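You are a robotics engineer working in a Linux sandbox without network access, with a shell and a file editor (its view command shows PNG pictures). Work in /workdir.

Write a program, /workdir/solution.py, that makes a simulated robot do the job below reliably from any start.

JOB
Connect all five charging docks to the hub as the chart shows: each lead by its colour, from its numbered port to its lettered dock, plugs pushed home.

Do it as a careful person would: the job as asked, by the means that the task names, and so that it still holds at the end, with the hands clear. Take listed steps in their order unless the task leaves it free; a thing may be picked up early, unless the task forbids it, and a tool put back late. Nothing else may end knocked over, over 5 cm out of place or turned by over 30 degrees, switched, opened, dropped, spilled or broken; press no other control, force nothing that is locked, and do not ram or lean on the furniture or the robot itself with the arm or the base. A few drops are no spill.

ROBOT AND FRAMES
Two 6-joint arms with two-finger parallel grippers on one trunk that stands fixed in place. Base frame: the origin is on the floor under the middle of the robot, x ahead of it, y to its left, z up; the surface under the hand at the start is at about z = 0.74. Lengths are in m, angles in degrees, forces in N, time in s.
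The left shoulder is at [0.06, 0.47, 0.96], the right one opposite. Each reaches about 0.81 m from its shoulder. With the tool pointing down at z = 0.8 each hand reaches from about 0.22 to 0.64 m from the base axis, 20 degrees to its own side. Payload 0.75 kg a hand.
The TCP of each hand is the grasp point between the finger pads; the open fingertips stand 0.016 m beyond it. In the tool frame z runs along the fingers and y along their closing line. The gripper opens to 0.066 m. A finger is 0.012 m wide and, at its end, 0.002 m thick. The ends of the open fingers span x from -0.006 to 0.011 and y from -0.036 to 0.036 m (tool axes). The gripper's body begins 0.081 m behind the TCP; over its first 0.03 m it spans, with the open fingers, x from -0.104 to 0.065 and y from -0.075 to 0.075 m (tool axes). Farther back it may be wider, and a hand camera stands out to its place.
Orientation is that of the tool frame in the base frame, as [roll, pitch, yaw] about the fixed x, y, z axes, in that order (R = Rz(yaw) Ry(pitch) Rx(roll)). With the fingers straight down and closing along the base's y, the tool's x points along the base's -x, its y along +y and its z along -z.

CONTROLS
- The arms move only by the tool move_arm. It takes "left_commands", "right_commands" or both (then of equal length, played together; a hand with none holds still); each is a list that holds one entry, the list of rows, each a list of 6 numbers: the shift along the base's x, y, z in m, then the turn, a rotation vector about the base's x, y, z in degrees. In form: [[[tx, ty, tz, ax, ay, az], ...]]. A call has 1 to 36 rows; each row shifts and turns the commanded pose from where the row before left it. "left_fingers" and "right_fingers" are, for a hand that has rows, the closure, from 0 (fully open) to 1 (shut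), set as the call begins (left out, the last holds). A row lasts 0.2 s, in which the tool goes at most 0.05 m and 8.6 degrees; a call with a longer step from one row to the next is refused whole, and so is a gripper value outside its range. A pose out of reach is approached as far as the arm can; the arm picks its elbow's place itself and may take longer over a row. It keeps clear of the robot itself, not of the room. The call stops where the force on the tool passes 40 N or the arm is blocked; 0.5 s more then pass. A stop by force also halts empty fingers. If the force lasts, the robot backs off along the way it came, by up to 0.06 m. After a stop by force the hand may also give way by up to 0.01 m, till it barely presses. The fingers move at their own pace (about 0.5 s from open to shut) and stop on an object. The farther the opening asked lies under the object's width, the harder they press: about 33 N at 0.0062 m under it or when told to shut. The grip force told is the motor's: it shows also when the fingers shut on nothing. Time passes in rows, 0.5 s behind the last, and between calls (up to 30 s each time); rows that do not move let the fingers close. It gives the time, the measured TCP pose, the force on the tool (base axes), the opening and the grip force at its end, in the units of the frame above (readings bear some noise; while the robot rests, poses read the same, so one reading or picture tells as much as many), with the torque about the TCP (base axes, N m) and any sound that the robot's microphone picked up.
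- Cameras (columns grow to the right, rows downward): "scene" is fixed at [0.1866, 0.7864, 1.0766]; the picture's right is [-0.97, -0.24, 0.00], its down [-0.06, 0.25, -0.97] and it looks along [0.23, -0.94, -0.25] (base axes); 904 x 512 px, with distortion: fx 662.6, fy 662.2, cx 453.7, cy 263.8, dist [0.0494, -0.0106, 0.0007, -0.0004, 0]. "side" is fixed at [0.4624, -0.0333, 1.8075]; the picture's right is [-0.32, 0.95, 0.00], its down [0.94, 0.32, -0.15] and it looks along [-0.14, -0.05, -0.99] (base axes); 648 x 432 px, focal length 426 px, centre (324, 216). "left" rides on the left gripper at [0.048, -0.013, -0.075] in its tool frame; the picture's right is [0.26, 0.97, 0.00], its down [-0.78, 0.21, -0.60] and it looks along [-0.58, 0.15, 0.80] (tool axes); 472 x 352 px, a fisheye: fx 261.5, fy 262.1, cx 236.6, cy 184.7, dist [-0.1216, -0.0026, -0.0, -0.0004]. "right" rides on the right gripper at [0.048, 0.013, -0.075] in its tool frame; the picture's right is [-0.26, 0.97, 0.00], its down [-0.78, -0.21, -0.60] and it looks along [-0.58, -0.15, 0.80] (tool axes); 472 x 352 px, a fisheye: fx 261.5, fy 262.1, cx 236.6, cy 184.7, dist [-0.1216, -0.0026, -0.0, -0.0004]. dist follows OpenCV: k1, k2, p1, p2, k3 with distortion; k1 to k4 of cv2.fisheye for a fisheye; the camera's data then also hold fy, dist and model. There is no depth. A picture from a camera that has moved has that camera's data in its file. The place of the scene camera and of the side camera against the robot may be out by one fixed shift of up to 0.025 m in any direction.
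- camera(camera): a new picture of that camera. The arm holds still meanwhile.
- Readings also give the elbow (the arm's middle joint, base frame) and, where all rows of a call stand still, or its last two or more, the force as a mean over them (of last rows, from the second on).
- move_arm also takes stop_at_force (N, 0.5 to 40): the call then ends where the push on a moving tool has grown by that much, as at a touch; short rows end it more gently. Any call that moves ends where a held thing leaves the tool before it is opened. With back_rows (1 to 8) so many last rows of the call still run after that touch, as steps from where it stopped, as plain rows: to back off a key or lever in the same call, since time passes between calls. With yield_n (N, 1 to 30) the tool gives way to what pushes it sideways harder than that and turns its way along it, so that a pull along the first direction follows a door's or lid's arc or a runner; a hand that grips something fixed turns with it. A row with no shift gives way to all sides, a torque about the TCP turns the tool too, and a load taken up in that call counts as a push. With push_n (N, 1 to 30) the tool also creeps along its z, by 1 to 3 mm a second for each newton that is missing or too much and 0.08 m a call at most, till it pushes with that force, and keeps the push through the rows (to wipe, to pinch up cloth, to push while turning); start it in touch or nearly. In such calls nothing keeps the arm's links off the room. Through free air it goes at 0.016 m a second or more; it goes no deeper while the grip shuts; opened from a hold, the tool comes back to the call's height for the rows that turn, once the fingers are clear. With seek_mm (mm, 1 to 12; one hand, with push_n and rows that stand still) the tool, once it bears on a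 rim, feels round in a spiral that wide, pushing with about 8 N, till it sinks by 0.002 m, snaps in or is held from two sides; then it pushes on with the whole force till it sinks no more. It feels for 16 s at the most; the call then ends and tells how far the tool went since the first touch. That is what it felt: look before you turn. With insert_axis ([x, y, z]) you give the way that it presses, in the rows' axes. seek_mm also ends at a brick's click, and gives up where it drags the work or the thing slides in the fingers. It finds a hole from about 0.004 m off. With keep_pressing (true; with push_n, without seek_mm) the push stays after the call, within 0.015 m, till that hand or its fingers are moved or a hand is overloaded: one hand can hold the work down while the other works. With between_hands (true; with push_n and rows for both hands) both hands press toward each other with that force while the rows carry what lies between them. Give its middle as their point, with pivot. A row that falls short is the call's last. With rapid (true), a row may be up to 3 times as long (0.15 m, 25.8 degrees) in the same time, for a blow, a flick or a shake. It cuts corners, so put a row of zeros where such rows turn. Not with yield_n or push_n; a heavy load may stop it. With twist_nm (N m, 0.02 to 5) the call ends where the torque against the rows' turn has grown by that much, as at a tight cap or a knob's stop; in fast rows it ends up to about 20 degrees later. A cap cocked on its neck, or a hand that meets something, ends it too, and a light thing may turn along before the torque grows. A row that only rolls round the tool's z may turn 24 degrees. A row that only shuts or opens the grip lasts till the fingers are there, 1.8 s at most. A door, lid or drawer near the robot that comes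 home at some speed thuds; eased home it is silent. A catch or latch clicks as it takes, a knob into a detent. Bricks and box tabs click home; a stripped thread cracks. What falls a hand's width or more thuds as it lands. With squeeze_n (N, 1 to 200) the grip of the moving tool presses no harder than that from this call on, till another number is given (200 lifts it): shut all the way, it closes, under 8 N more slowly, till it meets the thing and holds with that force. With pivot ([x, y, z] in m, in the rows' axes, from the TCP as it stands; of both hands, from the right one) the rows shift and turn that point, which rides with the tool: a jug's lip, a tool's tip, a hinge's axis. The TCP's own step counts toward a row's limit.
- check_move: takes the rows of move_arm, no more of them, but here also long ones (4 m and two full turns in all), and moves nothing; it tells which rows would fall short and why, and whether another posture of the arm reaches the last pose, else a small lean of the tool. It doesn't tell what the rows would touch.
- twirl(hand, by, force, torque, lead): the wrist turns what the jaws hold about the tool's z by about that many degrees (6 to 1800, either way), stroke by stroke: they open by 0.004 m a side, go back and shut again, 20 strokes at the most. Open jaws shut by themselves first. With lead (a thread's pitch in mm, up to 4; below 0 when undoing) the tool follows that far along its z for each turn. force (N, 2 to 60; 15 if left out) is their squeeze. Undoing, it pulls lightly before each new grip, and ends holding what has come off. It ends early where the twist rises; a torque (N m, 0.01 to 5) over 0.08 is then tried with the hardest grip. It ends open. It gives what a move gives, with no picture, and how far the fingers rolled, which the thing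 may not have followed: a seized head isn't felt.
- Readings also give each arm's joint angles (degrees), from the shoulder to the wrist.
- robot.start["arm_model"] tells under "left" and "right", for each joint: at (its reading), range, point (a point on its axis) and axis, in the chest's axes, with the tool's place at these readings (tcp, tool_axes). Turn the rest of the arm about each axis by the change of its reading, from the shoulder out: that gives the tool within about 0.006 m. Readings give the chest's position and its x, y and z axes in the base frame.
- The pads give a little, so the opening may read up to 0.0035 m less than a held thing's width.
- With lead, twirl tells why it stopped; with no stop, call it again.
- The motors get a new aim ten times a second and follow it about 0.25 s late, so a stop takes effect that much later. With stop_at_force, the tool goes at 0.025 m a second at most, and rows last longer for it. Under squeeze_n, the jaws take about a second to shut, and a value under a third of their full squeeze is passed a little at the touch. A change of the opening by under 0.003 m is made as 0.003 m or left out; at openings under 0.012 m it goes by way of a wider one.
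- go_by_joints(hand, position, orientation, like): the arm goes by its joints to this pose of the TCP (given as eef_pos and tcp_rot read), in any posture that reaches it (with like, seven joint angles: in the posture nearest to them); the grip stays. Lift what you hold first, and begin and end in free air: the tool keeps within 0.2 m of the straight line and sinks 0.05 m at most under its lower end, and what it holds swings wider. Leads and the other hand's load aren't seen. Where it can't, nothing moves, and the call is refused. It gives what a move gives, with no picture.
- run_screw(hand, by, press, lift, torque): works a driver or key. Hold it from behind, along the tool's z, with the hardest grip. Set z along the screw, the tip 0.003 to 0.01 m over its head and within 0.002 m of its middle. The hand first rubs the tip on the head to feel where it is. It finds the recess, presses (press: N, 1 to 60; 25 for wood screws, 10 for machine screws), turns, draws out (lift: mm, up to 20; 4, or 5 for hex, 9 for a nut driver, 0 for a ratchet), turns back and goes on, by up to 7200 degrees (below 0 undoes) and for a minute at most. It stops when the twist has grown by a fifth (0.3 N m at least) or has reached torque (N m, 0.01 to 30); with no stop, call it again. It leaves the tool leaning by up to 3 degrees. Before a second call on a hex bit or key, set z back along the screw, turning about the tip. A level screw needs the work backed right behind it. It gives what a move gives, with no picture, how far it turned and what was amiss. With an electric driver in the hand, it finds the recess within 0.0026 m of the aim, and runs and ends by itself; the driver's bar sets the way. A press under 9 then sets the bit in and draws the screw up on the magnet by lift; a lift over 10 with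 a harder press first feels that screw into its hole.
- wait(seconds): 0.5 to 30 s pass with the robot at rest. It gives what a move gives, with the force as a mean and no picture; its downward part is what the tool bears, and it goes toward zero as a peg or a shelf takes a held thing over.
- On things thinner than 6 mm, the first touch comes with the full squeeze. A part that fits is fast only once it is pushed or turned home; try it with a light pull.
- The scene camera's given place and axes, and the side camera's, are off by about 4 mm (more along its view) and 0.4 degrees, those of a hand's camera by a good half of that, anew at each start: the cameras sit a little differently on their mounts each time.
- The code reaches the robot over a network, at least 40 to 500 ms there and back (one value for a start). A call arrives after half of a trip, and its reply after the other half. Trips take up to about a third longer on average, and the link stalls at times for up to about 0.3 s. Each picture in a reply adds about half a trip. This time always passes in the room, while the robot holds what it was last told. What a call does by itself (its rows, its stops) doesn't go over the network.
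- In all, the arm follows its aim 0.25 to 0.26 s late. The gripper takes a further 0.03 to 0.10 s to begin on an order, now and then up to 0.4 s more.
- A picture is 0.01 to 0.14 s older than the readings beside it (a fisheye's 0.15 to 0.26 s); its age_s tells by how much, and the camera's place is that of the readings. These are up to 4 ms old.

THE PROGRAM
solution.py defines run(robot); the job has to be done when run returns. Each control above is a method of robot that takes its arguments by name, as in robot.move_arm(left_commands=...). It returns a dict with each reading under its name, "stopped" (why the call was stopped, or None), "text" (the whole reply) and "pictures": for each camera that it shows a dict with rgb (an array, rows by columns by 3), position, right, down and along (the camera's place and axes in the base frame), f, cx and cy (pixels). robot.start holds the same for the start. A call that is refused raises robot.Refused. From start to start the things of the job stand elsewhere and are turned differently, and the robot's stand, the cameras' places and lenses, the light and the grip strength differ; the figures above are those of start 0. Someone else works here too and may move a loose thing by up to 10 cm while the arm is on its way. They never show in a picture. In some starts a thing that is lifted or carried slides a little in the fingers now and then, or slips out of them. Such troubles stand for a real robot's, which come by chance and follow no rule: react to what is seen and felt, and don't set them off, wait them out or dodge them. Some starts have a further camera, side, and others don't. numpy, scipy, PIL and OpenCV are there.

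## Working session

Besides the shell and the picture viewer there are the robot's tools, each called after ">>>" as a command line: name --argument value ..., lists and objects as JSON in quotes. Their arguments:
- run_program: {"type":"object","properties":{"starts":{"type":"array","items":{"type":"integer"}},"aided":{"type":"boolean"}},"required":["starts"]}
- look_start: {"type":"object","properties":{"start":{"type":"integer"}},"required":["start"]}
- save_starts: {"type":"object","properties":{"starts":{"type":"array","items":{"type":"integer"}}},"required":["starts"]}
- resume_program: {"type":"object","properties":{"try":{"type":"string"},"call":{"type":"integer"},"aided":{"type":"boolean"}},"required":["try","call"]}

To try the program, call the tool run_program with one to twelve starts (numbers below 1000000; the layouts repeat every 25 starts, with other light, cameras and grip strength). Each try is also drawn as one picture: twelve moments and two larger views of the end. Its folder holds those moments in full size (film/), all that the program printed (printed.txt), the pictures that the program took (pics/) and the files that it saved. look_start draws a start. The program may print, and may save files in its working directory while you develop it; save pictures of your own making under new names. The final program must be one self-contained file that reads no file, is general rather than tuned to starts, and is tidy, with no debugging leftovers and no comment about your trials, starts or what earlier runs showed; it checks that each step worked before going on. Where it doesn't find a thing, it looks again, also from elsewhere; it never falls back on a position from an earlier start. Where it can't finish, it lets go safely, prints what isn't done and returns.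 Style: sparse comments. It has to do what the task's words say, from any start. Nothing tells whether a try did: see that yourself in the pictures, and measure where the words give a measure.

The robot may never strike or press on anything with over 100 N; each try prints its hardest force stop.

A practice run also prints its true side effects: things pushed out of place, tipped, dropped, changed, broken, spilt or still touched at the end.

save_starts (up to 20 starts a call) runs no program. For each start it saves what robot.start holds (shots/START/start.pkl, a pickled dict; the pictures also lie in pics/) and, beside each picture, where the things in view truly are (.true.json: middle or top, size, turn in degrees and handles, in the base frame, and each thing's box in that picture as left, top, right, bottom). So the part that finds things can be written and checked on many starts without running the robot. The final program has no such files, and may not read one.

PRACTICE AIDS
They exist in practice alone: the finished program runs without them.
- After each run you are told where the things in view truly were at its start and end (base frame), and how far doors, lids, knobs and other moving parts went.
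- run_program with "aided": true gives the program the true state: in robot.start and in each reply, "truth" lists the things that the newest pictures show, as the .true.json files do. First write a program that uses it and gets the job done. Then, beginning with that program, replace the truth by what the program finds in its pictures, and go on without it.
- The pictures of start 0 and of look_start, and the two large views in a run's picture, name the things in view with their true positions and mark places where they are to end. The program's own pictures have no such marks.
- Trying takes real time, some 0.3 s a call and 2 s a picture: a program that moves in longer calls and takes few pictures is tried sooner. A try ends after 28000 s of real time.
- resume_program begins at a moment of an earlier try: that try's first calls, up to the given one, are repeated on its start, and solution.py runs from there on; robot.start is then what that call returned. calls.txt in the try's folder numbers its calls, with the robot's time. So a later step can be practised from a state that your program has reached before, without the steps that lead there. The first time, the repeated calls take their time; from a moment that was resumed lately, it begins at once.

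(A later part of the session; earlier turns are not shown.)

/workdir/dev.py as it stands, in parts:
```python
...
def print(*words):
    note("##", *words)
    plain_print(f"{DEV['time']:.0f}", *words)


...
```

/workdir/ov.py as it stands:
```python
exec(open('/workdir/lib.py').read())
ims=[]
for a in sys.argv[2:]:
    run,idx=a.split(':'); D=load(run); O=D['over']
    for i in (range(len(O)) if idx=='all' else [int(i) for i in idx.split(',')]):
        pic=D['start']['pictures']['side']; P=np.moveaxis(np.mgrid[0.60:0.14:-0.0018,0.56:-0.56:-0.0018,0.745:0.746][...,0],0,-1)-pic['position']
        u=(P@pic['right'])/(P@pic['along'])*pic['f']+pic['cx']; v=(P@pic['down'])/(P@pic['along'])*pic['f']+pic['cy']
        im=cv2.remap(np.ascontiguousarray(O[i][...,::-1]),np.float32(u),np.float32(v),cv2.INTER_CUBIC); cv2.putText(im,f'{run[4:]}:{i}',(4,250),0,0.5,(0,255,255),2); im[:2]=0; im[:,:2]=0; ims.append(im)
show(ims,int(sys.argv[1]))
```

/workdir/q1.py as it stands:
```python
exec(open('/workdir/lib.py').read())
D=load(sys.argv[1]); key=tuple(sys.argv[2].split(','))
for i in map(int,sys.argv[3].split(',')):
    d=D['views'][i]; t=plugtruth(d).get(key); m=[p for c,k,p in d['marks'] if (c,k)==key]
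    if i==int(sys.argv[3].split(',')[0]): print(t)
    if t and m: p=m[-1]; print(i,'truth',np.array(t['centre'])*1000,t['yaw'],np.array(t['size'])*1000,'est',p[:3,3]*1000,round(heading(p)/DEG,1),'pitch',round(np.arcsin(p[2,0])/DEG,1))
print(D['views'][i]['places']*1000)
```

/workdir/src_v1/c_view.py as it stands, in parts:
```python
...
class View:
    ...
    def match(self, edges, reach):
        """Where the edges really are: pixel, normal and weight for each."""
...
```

View /workdir/v/b.png

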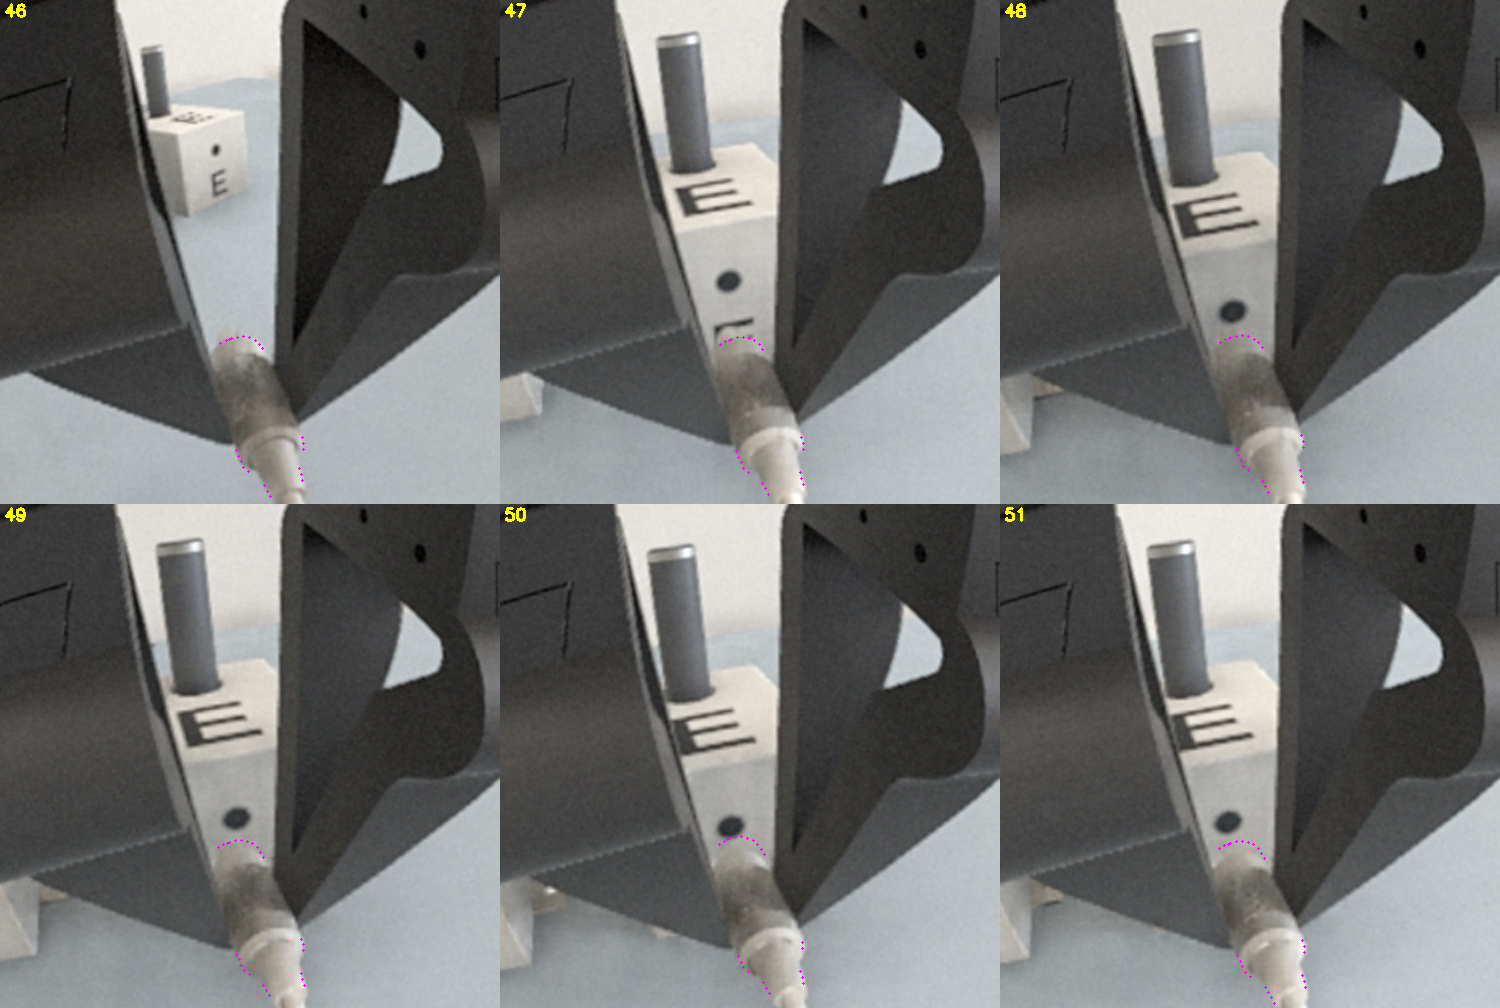

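```bash
cd /workdir; cat > ins2.py <<'E'
import re,sys,glob
rows=[]
for f in sorted(glob.glob(f'runs/{sys.argv[1]}*/notes.txt')):
    cur=None
    for l in open(f):
        m=re.match(r"the (\w+) lead's (\w+) plug (\w) (\w+) (\d+) from",l)
        if m: cur=dict(run=f.split('start')[1].split('/')[0],kind=m[2][0],name=m[1][:1]+m[3]+m[4][:1],pitch=int(m[5]),A=[]); rows.append(cur)
        n=[float(x) for x in re.findall(r'-?\d+\.?\d*',l)]
        if l.startswith('   aim'): cur['A'].append([])
        elif l.startswith('    push') and cur['A']: cur['A'][-1].append(n[:7]+['SNAP' in l])
for r in sorted([r for r in rows if r['A'] and r['kind'] in sys.argv[2]],key=lambda r:(r['kind'],r['pitch'],r['name'])):
    P=r['A'][0]; ok=any(p[-1] for a in r['A'] for p in a)
    print(f"{r['run']:>2} {r['name']}{r['pitch']:<2} n={len(r['A'])}{'' if ok else 'F'} y{P[0][2]:+.1f} z{P[0][3]:+.1f} x",' '.join(f'{p[1]:.1f}' for p in P)+'*'*P[-1][-1],' dz',' '.join(f'{p[3]-P[0][3]:.1f}' for p in P[1:]),' dy %.1f'%(P[-1][2]-P[0][2]))
E
python3 ins2.py 015 r
```

```text
12 bBl8  n=10F y-0.8 z+1.1 x -0.1 0.2 0.4  dz -0.2 -0.2  dy -0.1
 2 gDr8  n=10F y+0.6 z+0.2 x -0.5 -0.3  dz 0.2  dy 0.0
 2 gDr8  n=1 y+0.4 z-0.2 x 0.2 1.6 2.8 6.3 7.7*  dz 0.0 0.0 1.6 1.7  dy 0.2
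24 gDr8  n=1F y+0.5 z+0.5 x -0.7 0.6 1.7 4.7 5.6 6.3 9.8 11.9  dz 0.3 0.5 2.2 2.5 3.0 5.2 6.3  dy -0.5
 3 gDr8  n=1 y+0.4 z+0.2 x -1.2 -0.9 1.5 6.3*  dz 0.0 0.7 3.0  dy -0.1
12 rAl8  n=10F y-0.5 z+0.5 x -1.5 -0.3 1.4 1.6 2.0 2.2 2.4 3.1 3.3  dz -0.1 1.2 1.5 1.8 2.0 2.4 3.0 3.1  dy -0.4
 2 rAl8  n=10F y-0.3 z+0.1 x -0.7 0.9 1.8 2.7 3.0 3.5 4.5 10.5 11.8  dz 0.5 1.2 1.9 2.2 2.4 3.1 6.9 7.8  dy -0.9
 2 rAl8  n=1 y-0.1 z-0.1 x -0.6 1.4 2.8 4.6 7.4*  dz 0.4 0.2 1.1 1.9  dy -0.7
 2 wEr8  n=10F y-0.0 z+0.5 x -0.7 0.3 1.9 2.4 2.7 3.4 4.5 12.2  dz 0.1 1.6 2.7 2.9 3.5 4.3 9.9  dy 0.2
 9 wEr8  n=1 y+0.5 z+0.1 x -1.9 0.2 1.7 2.3 6.3*  dz 0.7 0.6 0.6 2.7  dy -0.3
12 rAl15 n=3 y-0.0 z-1.0 x -0.9 -0.6  dz 0.3  dy -0.3
24 rAl15 n=1 y+0.1 z-1.6 x -0.9 -0.5 0.1 0.7 7.0*  dz 0.2 0.2 0.3 3.0  dy 0.6
 5 rAl15 n=1 y+0.0 z+1.0 x -1.6 -0.6 0.9 2.0 4.3 6.1*  dz -0.3 -0.2 0.7 1.4 2.0  dy -0.5
 0 wEr15 n=10F y-0.0 z+0.1 x -0.9 -0.2 0.7 1.9 2.2 2.5 2.8 2.9 3.1  dz 0.0 0.9 1.6 2.0 2.1 2.6 2.6 2.6  dy -0.1
 0 wEr15 n=10F y-0.0 z-0.2 x -1.9 -0.6 -0.4 1.8 2.3 2.4 2.6 3.1 3.2  dz 0.5 0.7 1.8 2.8 3.0 3.0 2.9 2.9  dy 0.0
 0 wEr15 n=1 y-0.0 z-0.1 x -0.0 0.6 1.4 2.4 4.7 6.5*  dz 0.0 0.1 0.9 2.2 3.1  dy 0.3
10 wEr15 n=3 y+0.2 z-0.6 x -0.2 0.1  dz 0.0  dy 0.2
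 2 wEr15 n=8F y+0.7 z-2.4 x -3.2 -3.1  dz -0.1  dy 0.1
 2 wEr15 n=1 y+0.2 z-1.3 x -2.4 -1.8 0.9 3.1 6.9*  dz 0.1 1.2 3.0 3.9  dy 0.4
24 wEr15 n=1 y+0.4 z-1.6 x -2.7 -0.7 1.2 6.9*  dz 0.8 2.0 5.5  dy -0.1
 3 wEr15 n=1 y+0.4 z+0.1 x -1.2 -0.4 1.0 2.5 6.6*  dz 0.1 0.7 1.9 3.1  dy 0.2
 5 wEr15 n=1 y+0.3 z+0.9 x -1.0 -0.4 1.3 4.8 6.4*  dz 0.0 0.6 2.1 2.5  dy 0.1
 9 yCr15 n=1 y+0.1 z+0.2 x -1.0 -0.0 1.7 2.7 6.7*  dz 0.0 0.0 0.1 1.1  dy -0.5
24 bBl22 n=1 y+0.1 z-0.1 x -1.5 -0.7 2.1 6.6*  dz 0.0 0.3 2.0  dy 1.0
 3 bBl22 n=1 y-0.1 z-0.1 x -0.5 1.0 2.7 7.3*  dz -0.2 -0.4 1.3  dy -0.6
 5 bBl22 n=1 y+0.3 z-0.8 x -1.8 -1.2 -0.2 2.2 6.9*  dz 0.0 -0.1 -0.1 1.5  dy -0.8
10 gDr22 n=1 y+0.4 z+0.2 x -1.2 0.5 1.9 6.0*  dz 0.1 -0.3 0.3  dy -0.3
12 gDr22 n=1 y+0.7 z+0.7 x -2.3 -0.1 1.4 5.4*  dz -0.3 -0.1 0.1  dy -0.6
 5 gDr22 n=2F y+10.0 z-1.9 x -7.8 -7.7  dz 0.1  dy -0.1
 5 gDr22 n=10F y+10.8 z-8.4 x -9.7 -9.2 -8.5 -9.0 -9.1 -9.1 -9.1 -9.3 -9.3  dz 0.5 1.1 0.7 0.3 -0.4 -0.8 -1.4 -1.9  dy -1.8
 5 gDr22 n=10F y+9.5 z-9.1 x -8.5 -8.0 -7.3 -8.2 -8.2 -7.7 -7.9 -7.9 -7.9  dz 0.4 0.9 0.2 -0.1 0.0 -0.2 -0.4 -0.5  dy -0.4
 9 gDr22 n=1 y+0.1 z-0.2 x -0.1 0.8 2.9 7.5*  dz 0.1 -0.2 0.8  dy -0.2
 0 rAl22 n=1 y-0.2 z-0.6 x -1.8 -0.2 2.1 6.6*  dz 0.0 -0.2 0.3  dy 0.1
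10 rAl22 n=1 y-0.3 z-0.2 x -0.7 0.1 0.9 5.4*  dz 0.1 0.0 1.7  dy -0.3
 3 rAl22 n=1 y-0.5 z-0.8 x -1.4 -0.5 0.8 2.8 7.0*  dz 0.2 0.5 0.4 2.1  dy -0.9
 9 rAl22 n=1 y-0.3 z-0.5 x -3.1 -1.6 -0.1 1.3 5.8*  dz 0.2 0.5 0.5 1.1  dy 0.0
12 wEr22 n=1 y+0.3 z-0.2 x -2.2 -1.5 -1.2 1.6 5.6*  dz 0.1 0.1 1.1 3.0  dy -0.6
 0 yCr22 n=1 y+0.2 z+0.3 x -0.5 0.8 1.3 6.5*  dz 0.0 -0.4 0.7  dy 0.0
10 yCr22 n=1 y-0.2 z+0.3 x -1.5 0.3 2.1 3.0 6.9*  dz 0.5 0.7 0.6 1.0  dy -0.4
12 yCr22 n=1 y+0.1 z-0.5 x -1.6 -0.5 1.1 2.1 6.2*  dz 0.2 -0.2 -0.1 0.8  dy -0.7
 2 yCr22 n=1 y-0.0 z+0.2 x -1.4 -0.7 1.2 2.6 4.4 6.6*  dz 0.0 0.3 1.2 1.6 2.3  dy 0.0
24 yCr22 n=1 y+0.4 z+0.4 x -1.7 -1.0 1.1 5.9*  dz -0.2 0.0 1.6  dy -0.4
 3 yCr22 n=1 y+0.5 z+0.6 x -0.3 1.6 6.6*  dz 0.0 0.0  dy 0.1
 5 yCr22 n=1 y+0.4 z+0.3 x -0.9 0.7 2.2 6.3*  dz 0.1 0.0 1.3  dy -0.1
 9 bBl28 n=1 y+0.2 z+0.6 x 4.9 6.7 8.3 11.8*  dz 0.3 0.0 -0.1  dy -0.2
 5 gDr34 n=6F y+14.0 z-7.4 x -10.8 -10.8  dz 0.1  dy 0.0
 5 gDr34 n=3F y+12.4 z-6.6 x -12.7 -12.6  dz 0.3  dy 0.0
```

```bash
cd /workdir; python3 ins2.py 015 f | cut -c1-75
```

```text
 9 b4r8  n=1 y+1.2 z+0.9 x -1.5 1.6 2.4 4.9 7.0*  dz 0.0 -0.1 -0.1 0.0  dy 
12 r2l8  n=1 y+0.5 z-0.6 x -0.7 0.3 0.9 1.2 3.2 7.6*  dz 0.3 0.3 0.4 0.2 0.
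 0 w5r8  n=1 y+1.0 z+0.8 x -2.0 1.6 1.9 2.1 6.2*  dz -0.3 -0.2 0.0 0.6  dy 
 9 w5r8  n=1 y+1.6 z+0.6 x -1.1 1.9 3.4 5.9 8.1*  dz 0.4 0.1 0.5 0.2  dy -2
12 g3l15 n=1 y-0.8 z+0.5 x -1.0 0.4 0.7 2.5 6.8*  dz 0.0 0.0 0.4 0.3  dy 0.
24 w5r15 n=1 y+1.1 z+1.6 x -1.0 1.4 2.5 6.5*  dz 0.1 0.0 0.5  dy -1.6
 9 g3r22 n=1 y+1.0 z+0.2 x -0.5 1.5 3.8 8.0*  dz -0.1 -0.3 -0.4  dy -1.8
 2 w5r22 n=1 y+0.5 z+1.4 x -0.1 1.6 2.2 6.8*  dz 0.0 -0.5 0.2  dy -0.9
 3 w5r22 n=1 y+0.4 z+1.2 x -0.8 0.3 1.2 2.2 6.5*  dz 0.0 0.4 0.3 1.2  dy -0
10 y1l22 n=2 y-2.0 z-1.9 x -2.5 -2.8  dz 0.3  dy -0.5
12 y1l22 n=2 y-1.6 z-1.8 x -2.3 -2.3  dz -0.1  dy -0.2
12 b4l28 n=1 y-1.6 z+0.9 x -1.5 0.5 1.9 5.8*  dz -0.2 0.0 0.0  dy 0.5
10 r2l28 n=1 y-1.8 z-0.2 x -2.4 1.2 1.6 5.9*  dz 0.2 0.5 0.4  dy 1.3
 2 r2l28 n=1 y+0.5 z+0.7 x -0.4 0.7 2.4 3.9 7.5*  dz 0.0 0.1 0.1 0.0  dy -0
24 r2l28 n=1 y-0.7 z+0.2 x -0.0 1.8 2.7 3.3 7.5*  dz 0.0 -0.1 0.0 0.7  dy 2
 9 r2r28 n=1 y+0.3 z+0.8 x -0.3 1.2 2.2 2.6 6.6*  dz 0.3 0.2 0.1 0.0  dy -1
 2 y1l28 n=2 y-3.3 z-1.2 x -1.5 -1.2  dz -0.1  dy -0.3
 3 y1l28 n=2 y-3.3 z-1.5 x -2.2 -1.9 -1.8  dz -0.5 -0.5  dy -1.1
 5 y1l28 n=1 y-1.4 z+1.2 x -2.3 0.8 4.2 6.5*  dz -0.1 -0.1 -0.3  dy 0.6
24 b4r34 n=1 y+0.8 z+0.3 x -0.7 1.9 3.2 7.6*  dz 0.4 0.3 0.6  dy -1.5
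 3 b4r34 n=1 y+0.8 z+0.3 x -0.7 1.5 2.5 7.1*  dz 0.0 -0.1 0.1  dy -1.0
 5 b4r34 n=2 y+0.9 z+0.5 x -2.1 -2.0  dz 0.1  dy 0.1
10 g3l34 n=1 y-1.9 z+0.3 x -1.6 0.9 1.5 5.8*  dz -0.1 0.0 0.3  dy 0.4
 3 r2l34 n=1 y-1.8 z+0.7 x -2.7 -2.2 1.9 6.3*  dz -0.6 -0.2 0.1  dy 0.5
 5 r2l34 n=1 y-0.7 z+0.9 x -1.2 1.2 2.1 6.6*  dz -0.2 -0.1 -0.4  dy 0.1
10 w5r34 n=2 y+0.2 z-2.5 x -2.6 -2.2 -1.9  dz 0.3 0.3  dy -0.6
 5 w5r34 n=1 y+1.3 z+0.8 x -0.7 2.1 3.3 7.5*  dz 1.1 1.0 1.2  dy -0.9
 0 y1l34 n=2 y-2.6 z-2.0 x -3.0 -2.8  dz -0.2  dy 0.4
24 y1l34 n=2 y-1.4 z+0.2 x -2.7 -2.7  dz -0.1  dy 0.4
 9 y1r34 n=1 y+1.3 z+0.6 x -1.5 2.0 2.4 3.3 7.0*  dz -0.1 -0.2 0.0 0.2  dy 
 2 g3l40 n=2 y-2.1 z-1.4 x -3.7 -3.6  dz -0.6  dy -0.7
24 g3l40 n=1 y-0.7 z+1.0 x -3.0 -1.6 -0.5 0.9 5.2*  dz 0.0 0.2 0.1 1.5  dy 
 3 g3l40 n=1 y-1.8 z+1.1 x -2.7 0.9 2.4 6.3*  dz -0.1 -0.1 0.0  dy 0.2
 5 g3l40 n=2 y-1.2 z-2.2 x -4.7 -4.6  dz -0.6  dy -0.5
12 w5l40 n=1 y-1.7 z+0.7 x -3.6 -0.1 0.8 4.8*  dz 0.3 0.3 0.2  dy 0.7
```

```bash
cd /workdir; sed -i "s/np.array(t\['size'\])\*1000/'tilt',t.get('tilt'),t.get('foot_top_z')/" q1.py; python3 q1.py 015_start0 white,round 46,47,48,49,50,51,52 | sed -n 2,8p; python3 q1.py 015_start2 white,round 46,47,48,49 | sed -n 2,5p; cat >> ins2.py <<'E'
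if len(sys.argv)>3:
    import numpy as np, collections
    G=collections.defaultdict(list)
    for r in rows:
        for a in r['A'][:1]:
            if len(a)>3: G[r['kind']+r['name'][1:]+str(r['pitch'])].append([p[4:7] for p in a[:3]])
    np.set_printoptions(precision=0,suppress=True)
    for k in sorted(G): print(k,len(G[k]),*np.mean(G[k],0))
E
python3 ins2.py 015 - 1; sed -n 172,176p runs/015_start0/calls.txt | cut -c1-300
```

```text
46 truth [ 368. -262.  792.] -123.0 tilt 90 [0.786, 0.798] est [ 366.1 -259.8  791.8] -33.3 pitch -0.2
47 truth [ 477. -399.  776.] -90.0 tilt 90 [0.77, 0.782] est [ 474.9 -396.5  775.4] -0.4 pitch -0.3
48 truth [ 494. -402.  774.] -90.0 tilt 90 [0.768, 0.78] est [ 492.1 -399.4  773.3] 0.3 pitch -0.0
49 truth [ 492. -401.  776.] -90.0 tilt 84 [0.767, 0.784] est [ 490.6 -398.3  775.3] 1.1 pitch -0.5
50 truth [ 493. -402.  776.] -91.0 tilt 83 [0.768, 0.785] est [ 492.6 -399.7  776.5] -0.2 pitch 1.0
51 truth [ 491. -403.  776.] -91.0 tilt 81 [0.767, 0.786] est [ 490.4 -400.   776.1] 0.2 pitch -0.8
52 truth [ 491. -402.  777.] -91.0 tilt 80 [0.767, 0.787] est [ 491.1 -399.   777.3] -0.1 pitch 0.8
46 truth [ 478. -351.  776.] -90.0 tilt 91 [0.769, 0.782] est [ 483.9 -351.3  775.5] -0.5 pitch 0.2
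47 truth [ 493. -353.  773.] -90.0 tilt 91 [0.766, 0.78] est [ 499.2 -352.9  772.5] -0.0 pitch -0.2
48 truth [ 483. -354.  770.] -90.0 tilt 74 [0.757, 0.782] est [ 489.  -353.2  775.4] 2.3 pitch 5.6
49 truth [ 492. -354.  767.] -93.0 tilt 69 [0.753, 0.781] est [ 498.6 -352.7  772.4] 0.7 pitch -0.0
f1l28 1 [-6.  3.  1.] [-10.  -1.  -1.] [-15.   0.  -5.]
f1r34 1 [-5. -0.  3.] [-11.   3.   1.] [-18.  -2.  -2.]
f2l28 3 [-6.  1.  3.] [-10.  -1.  -1.] [-19.   2.  -1.]
f2l34 2 [-7.  2.  2.] [-10.  -2.   2.] [-15.  -1.  -1.]
f2l8 1 [-9.  4.  1.] [-12.  -0.  -2.] [-20.   2.  -2.]
f2r28 1 [-3.  2.  5.] [-14.  -1.  -0.] [-18.  -0.  -3.]
f3l15 1 [-6.  3.  2.] [-14.   1.  -2.] [-19.   1.  -2.]
f3l34 1 [-4.  0.  1.] [-8. -7. -1.] [-18.   1.  -0.]
f3l40 2 [-6.  2.  2.] [-11.  -1.   0.] [-18.   5.  -1.]
f3r22 1 [-7. -1.  0.] [-14.  -1.  -1.] [-15.   0.  -2.]
f4l28 1 [-6.  2.  1.] [-14.   3.   1.] [-20.   2.  -0.]
f4r34 2 [-4.  1.  2.] [-10.   2.  -2.] [-18.  -1.  -1.]
f4r8 1 [-11.  -3.   3.] [-11.  -0.  -1.] [-16.   1.  -0.]
f5l40 1 [-10.   5.   4.] [-10.  -2.  -0.] [-20.   4.   0.]
f5r15 1 [-8. -4.  2.] [-12.  -1.   1.] [-22.  -4.  -1.]
f5r22 2 [-6. -2.  2.] [-13.   0.  -1.] [-17.   0.  -4.]
f5r34 1 [-7. -1.  5.] [-13.  -2.   0.] [-20.  -3.  -0.]
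f5r8 2 [-6. -0.  4.] [-7.  3. -0.] [-20.  -2.  -2.]
rAl15 2 [-4. -1.  0.] [-14.   0.  -2.] [-17.  -0.  -4.]
rAl22 4 [-6.  0.  1.] [-12.   0.  -3.] [-15.  -1.  -4.]
rAl8 3 [-7.  1.  1.] [-11.  -1.  -2.] [-18.  -0.  -3.]
rBl22 3 [-6.  1.  1.] [-13.   1.  -2.] [-16.  -1.  -3.]
rBl28 1 [-9.  5.  3.] [-12.  -0.  -0.] [-20.   3.  -1.]
rCr15 1 [-5. -0.  1.] [-14.  -0.  -3.] [-17.  -0.  -6.]
rCr22 6 [-4.  0.  1.] [-11.   1.  -2.] [-16.   0.  -4.]
rDr22 5 [-7.  3. -2.] [-15.   2.  -4.] [-21.   2.  -5.]
rDr8 3 [-4.  1.  1.] [-13.   0.  -2.] [-16.   0.  -3.]
rEr15 7 [-6.  0.  2.] [-11.   1.  -2.] [-15.   0.  -4.]
rEr22 1 [-4.  0.  0.] [-11.   2.  -3.] [-16.   0.  -3.]
rEr8 2 [-7.  1.  4.] [-11.   1.  -3.] [-18.   1.  -3.]
172 238.7 s move_arm
173 238.8 s camera
174 240.3 s move_arm
175 241.5 s move_arm
176 242.8 s move_arm
```

```bash
cd /workdir; python3 ov.py 3 015_start5:3,4,6,11,12,13,15,16,17 015_start12:7,8,9,12,17,18 015_start24:14,15,17; awk '/green lead.s round plug D right 22/{c++} c==2' runs/015_start5/notes.txt | head -22 | cut -c1-250;  grep STOP runs/015_start12/notes.txt | sed -E 's/stopped in.*one//' | cut -c1-200
```

```text
the green lead's round plug D right 22 from [ 316. -159.  746.] -17 via None
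      [view 163 call 630 t 988 right fit 0.37]
  locate round score 0.75 det 5.5 share 0.93 clutter 1 [ 314.1 -158.4  745.9] -19.5 roll 0.0 moved [-1.9  0.6 -0.1]
      [view 164 call 632 t 990 right fit 0.25]
  locate round score 0.75 det 7.7 share 0.86 clutter 3 [ 314.7 -158.2  745.2] -20.1 roll 0.0 moved [-0.3  0.8 -0.8]
  down [-0.7 -0.4 -0.3] [-4.9 -4.9  8. ]
      [view 165 call 637 t 997 right fit 0.46]
  inspect share 0.78 [ 0.1  0.1 -0.2 -0.   0.8  0.5] w 10.7
      [view 166 call 639 t 1000 right fit 0.47]
  inspect share 0.83 [ 0.1  0.  -0.1 -0.   0.8  0.2] w 10.7
      [view 167 call 641 t 1002 right fit 0.53]
  inspect share 0.76 [ 0.2  0.1 -0.2 -0.   0.8  0.3] w 10.7
   aim [0. 0. 0.] tip [-21.6  11.   -9.4] lead [ 0.  -0.   0.5] 0.0
   touch [-11.8  11.   -9.3]
    push 4 [-9.7 10.8 -8.4] [-9.3  7.6 -5.5]  
    push 12 [-9.2 10.3 -7.9] [-18.5   6.2  -6.7]  
    push 17 [-8.5  9.4 -7.3] [-22.7   5.9  -7.7]  
      STOP 648 right stopped in row 3 (right hand): the force on the tool passed its limit at 40 N (the readings are from after the stop); the commanded pose is now the measured one [ 515.3 -250.6  778.4] [30.1, 35.3, 0.0, 98.4, -23.4, 29.0, 52.2] [-
    push 21 [-9.   9.  -7.7] [-1.1 -0.8  0.6]  stopped in row 3 (right hand): the force on the tool passed its limit at 40 N (the readings are from after the stop); the commanded pose is now the measured one
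      STOP 649 right stopped in row 3 (right hand): the force on the tool passed its limit at 41 N (the readings are from after the stop); the commanded pose is now the measured one [ 515.3 -251.   778. ] [30.2, 35.4, 0.0, 98.3, -23.6, 29.3, 52.7] [-
    push 24 [-9.1  8.4 -8.1] [-2.9 -1.6  0.2]  stopped in row 3 (right hand): the force on the tool passed its limit at 41 N (the readings are from after the stop); the commanded pose is now the measured one
      STOP 650 right stopped in row 3 (right hand): the force on the tool passed its limit at 44 N (the readings are from after the stop); the commanded pose is now the measured one [ 515.3 -250.6  777.3] [30.2, 35.5, 0.0, 98.2, -23.9, 29.3, 53.4] [-
      STOP 354 left  [517.3 349.2 787. ] [20.7, 28.3, 0.0, 116.2, -74.9, 14.7, 92.5] [-2.5, 0.0, 0.4]
      STOP 355 left  [517.4 348.9 786.6] [20.9, 28.4, 0.0, 116.1, -75.3, 14.9, 92.7] [-2.8, 0.9, 0.4]
      STOP 356 left  [517.6 348.5 785.8] [21.0, 28.6, 0.0, 116.2, -76.5, 15.0, 93.6] [-1.4, 0.0, -0.1]
      STOP 384 left  [535.  273.3 839.1] [37.4, 57.0, 0.0, 52.8, -41.7, 95.9, 95.8] [-4.5, -2.1, 5.4]
      STOP 673 left  [518.  260.4 786.5] [30.9, 33.1, 0.0, 103.5, -42.1, 24.3, 64.9] [-3.6, 2.4, 5.8]
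      STOP 687 left  [518.1 260.3 786.6] [31.5, 33.0, 0.0, 104.6, -48.7, 23.7, 71.8] [-5.9, 2.4, 5.8]
      STOP 689 left  [518.1 260.3 786.9] [31.6, 33.0, 0.0, 104.6, -49.2, 23.7, 72.4] [-4.4, 2.4, 5.4]
      STOP 703 left  [517.9 260.4 786.9] [31.1, 33.0, 0.0, 104.0, -44.6, 23.9, 67.2] [-5.3, 1.9, 4.8]
      STOP 718 left  [517.8 260.4 787.4] [31.1, 33.0, 0.0, 103.6, -43.3, 24.6, 66.4] [-3.7, 1.8, 5.8]
      STOP 747 left  [517.9 260.4 786.3] [30.9, 33.1, 0.0, 103.7, -42.5, 24.1, 64.8] [-4.0, 1.7, 5.8]
      STOP 749 left  [517.9 260.5 786.3] [30.8, 33.1, 0.0, 103.6, -42.1, 24.1, 64.3] [-3.3, 2.1, 6.3]
```

View /workdir/v/b.png

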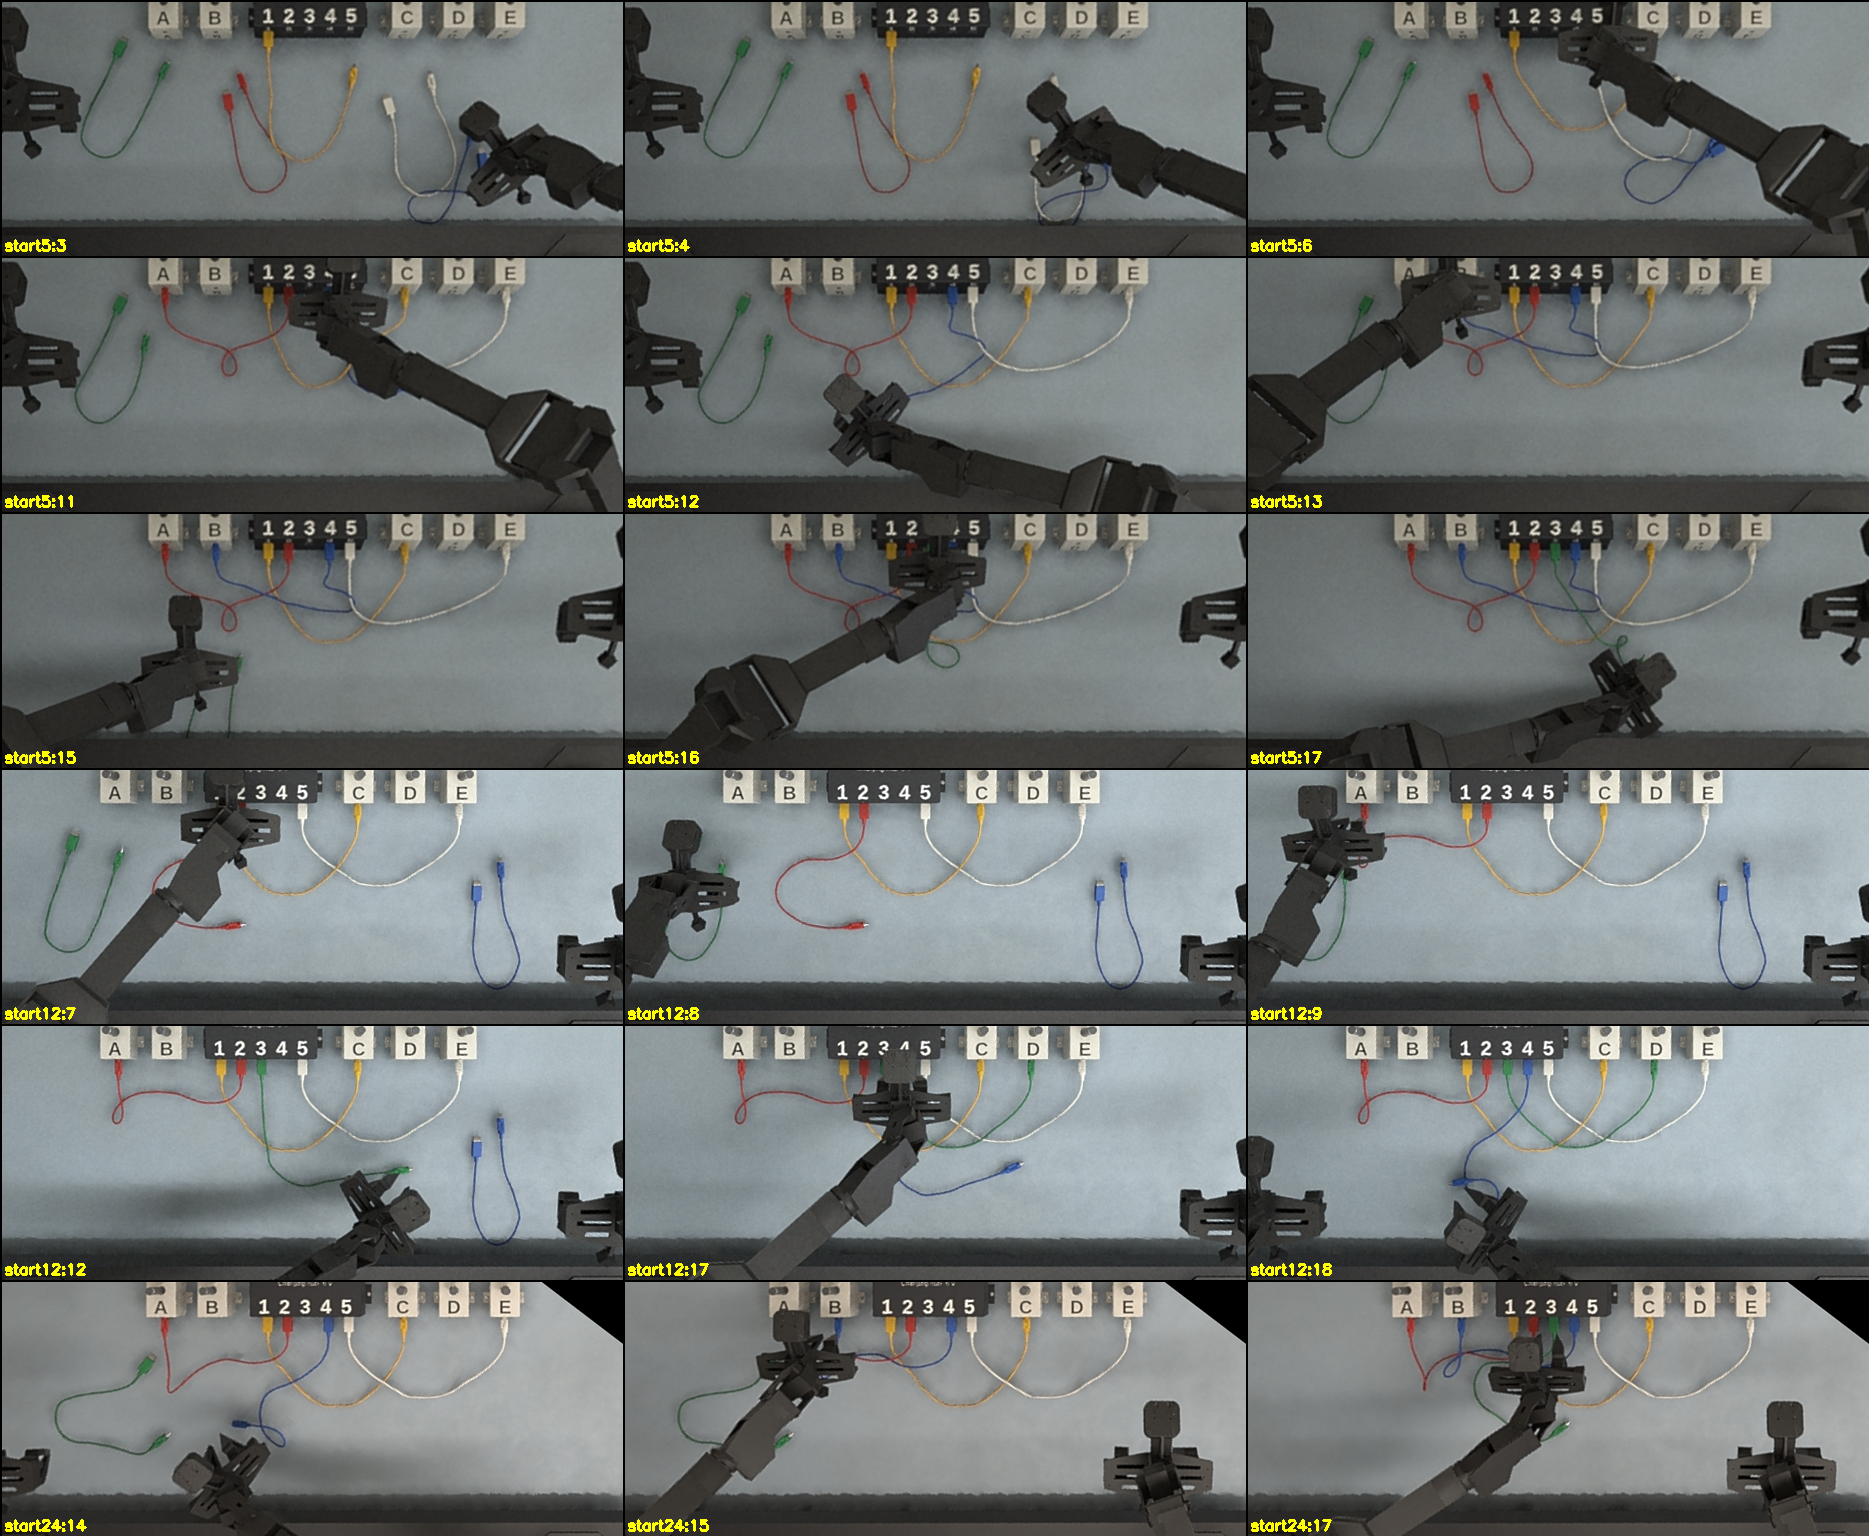

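```bash
cd /workdir; grep -n "crossing" runs/015*/notes.txt | sed 's/runs.015_//; s/notes.txt//'; awk '/rr does not go|red lead.s round plug does not go/{c++} c==1' runs/015_start12/notes.txt | head -22 | cut -c1-150; grep -B12 "red lead's round plug does not go" runs/015_start12/notes.txt | cut -c1-130
```

```text
start10/:11:crossing yellow red -21
start12/:11:crossing yellow red -16
start24/:11:crossing white blue -28
start24/:13:crossing red green -14
start3/:11:crossing yellow red -31
start5/:11:crossing white blue -25
start9/:11:crossing yellow red 22
## the red lead's round plug does not go into its socket
      [view 80 call 366 t 536 left fit 0.68]
      [view 81 call 368 t 541 left fit 0.62]
the red lead's round plug A left 15 from [414. 244. 746.] 24 via None
      [view 82 call 370 t 545 left fit 0.69]
## the red lead's round plug does not show from close by
      [view 83 call 372 t 548 left fit -inf]
      [view 84 call 375 t 554 left fit 0.68]
      [view 85 call 377 t 558 left fit 0.61]
      [view 86 call 379 t 562 left fit 0.63]
      [view 87 call 381 t 567 left fit 0.55]
the red lead's round plug A left 15 from [415. 243. 746.] 20 via None
      [view 88 call 383 t 570 left fit 0.69]
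## the red lead's round plug does not show from close by
      STOP 384 left stopped in row 6 (left hand): the force on the tool passed its limit at 45 N (the readings are from after the stop); the commanded
## the left arm was stopped: stopped in row 6 (left hand): the force on the tool passed its limit at 45 N (the readings are from after the stop); the 
      [view 89 call 386 t 578 left fit 0.50]
the red lead's round plug A left 15 from [415. 244. 746.] 24 via None
      [view 90 call 388 t 581 left fit 0.70]
  locate round score 0.78 det 5.9 share 0.78 clutter 0 [414.7 244.1 746.4] 24.3 roll 0.0 moved [-0.3  0.1  0.4]
      [view 91 call 390 t 583 left fit 0.49]
  locate round score 0.75 det 8.4 share 0.80 clutter 0 [414.3 243.5 747.4] 24.5 roll 0.0 moved [-0.7 -0.5  1.4]
    push 17 [-0.8 -0.9 -2.6] [-20.5  -0.4   2.2]  
    push 21 [-0.1 -1.  -1.8] [-25.8   0.8   4.2]  
    push 24 [ 2.4 -0.7 -0.7] [-26.    0.8   3.5]  
    push 27 [ 4.8 -1.   0.7] [-29.7   0.5   1.9]  
      STOP 354 left stopped in row 3 (left hand): the force on the tool passed its limit at 43 N (the readings are from after the 
    push 30 [ 4.1 -0.6  0.3] [-2.5  0.   0.4]  stopped in row 3 (left hand): the force on the tool passed its limit at 43 N (the r
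      STOP 355 left stopped in row 3 (left hand): the force on the tool passed its limit at 40 N (the readings are from after the 
    push 32 [ 4.1 -0.9 -0.2] [-2.8  0.9  0.4]  stopped in row 3 (left hand): the force on the tool passed its limit at 40 N (the r
      STOP 356 left stopped in row 3 (left hand): the force on the tool passed its limit at 40 N (the readings are from after the 
    push 32 [ 4.3 -1.3 -1. ] [-1.4  0.  -0.1]  stopped in row 3 (left hand): the force on the tool passed its limit at 40 N (the r
      [view 78 call 360 t 519 left fit 0.51]
      [view 79 call 364 t 530 left fit 0.54]
## the red lead's round plug does not go into its socket
```

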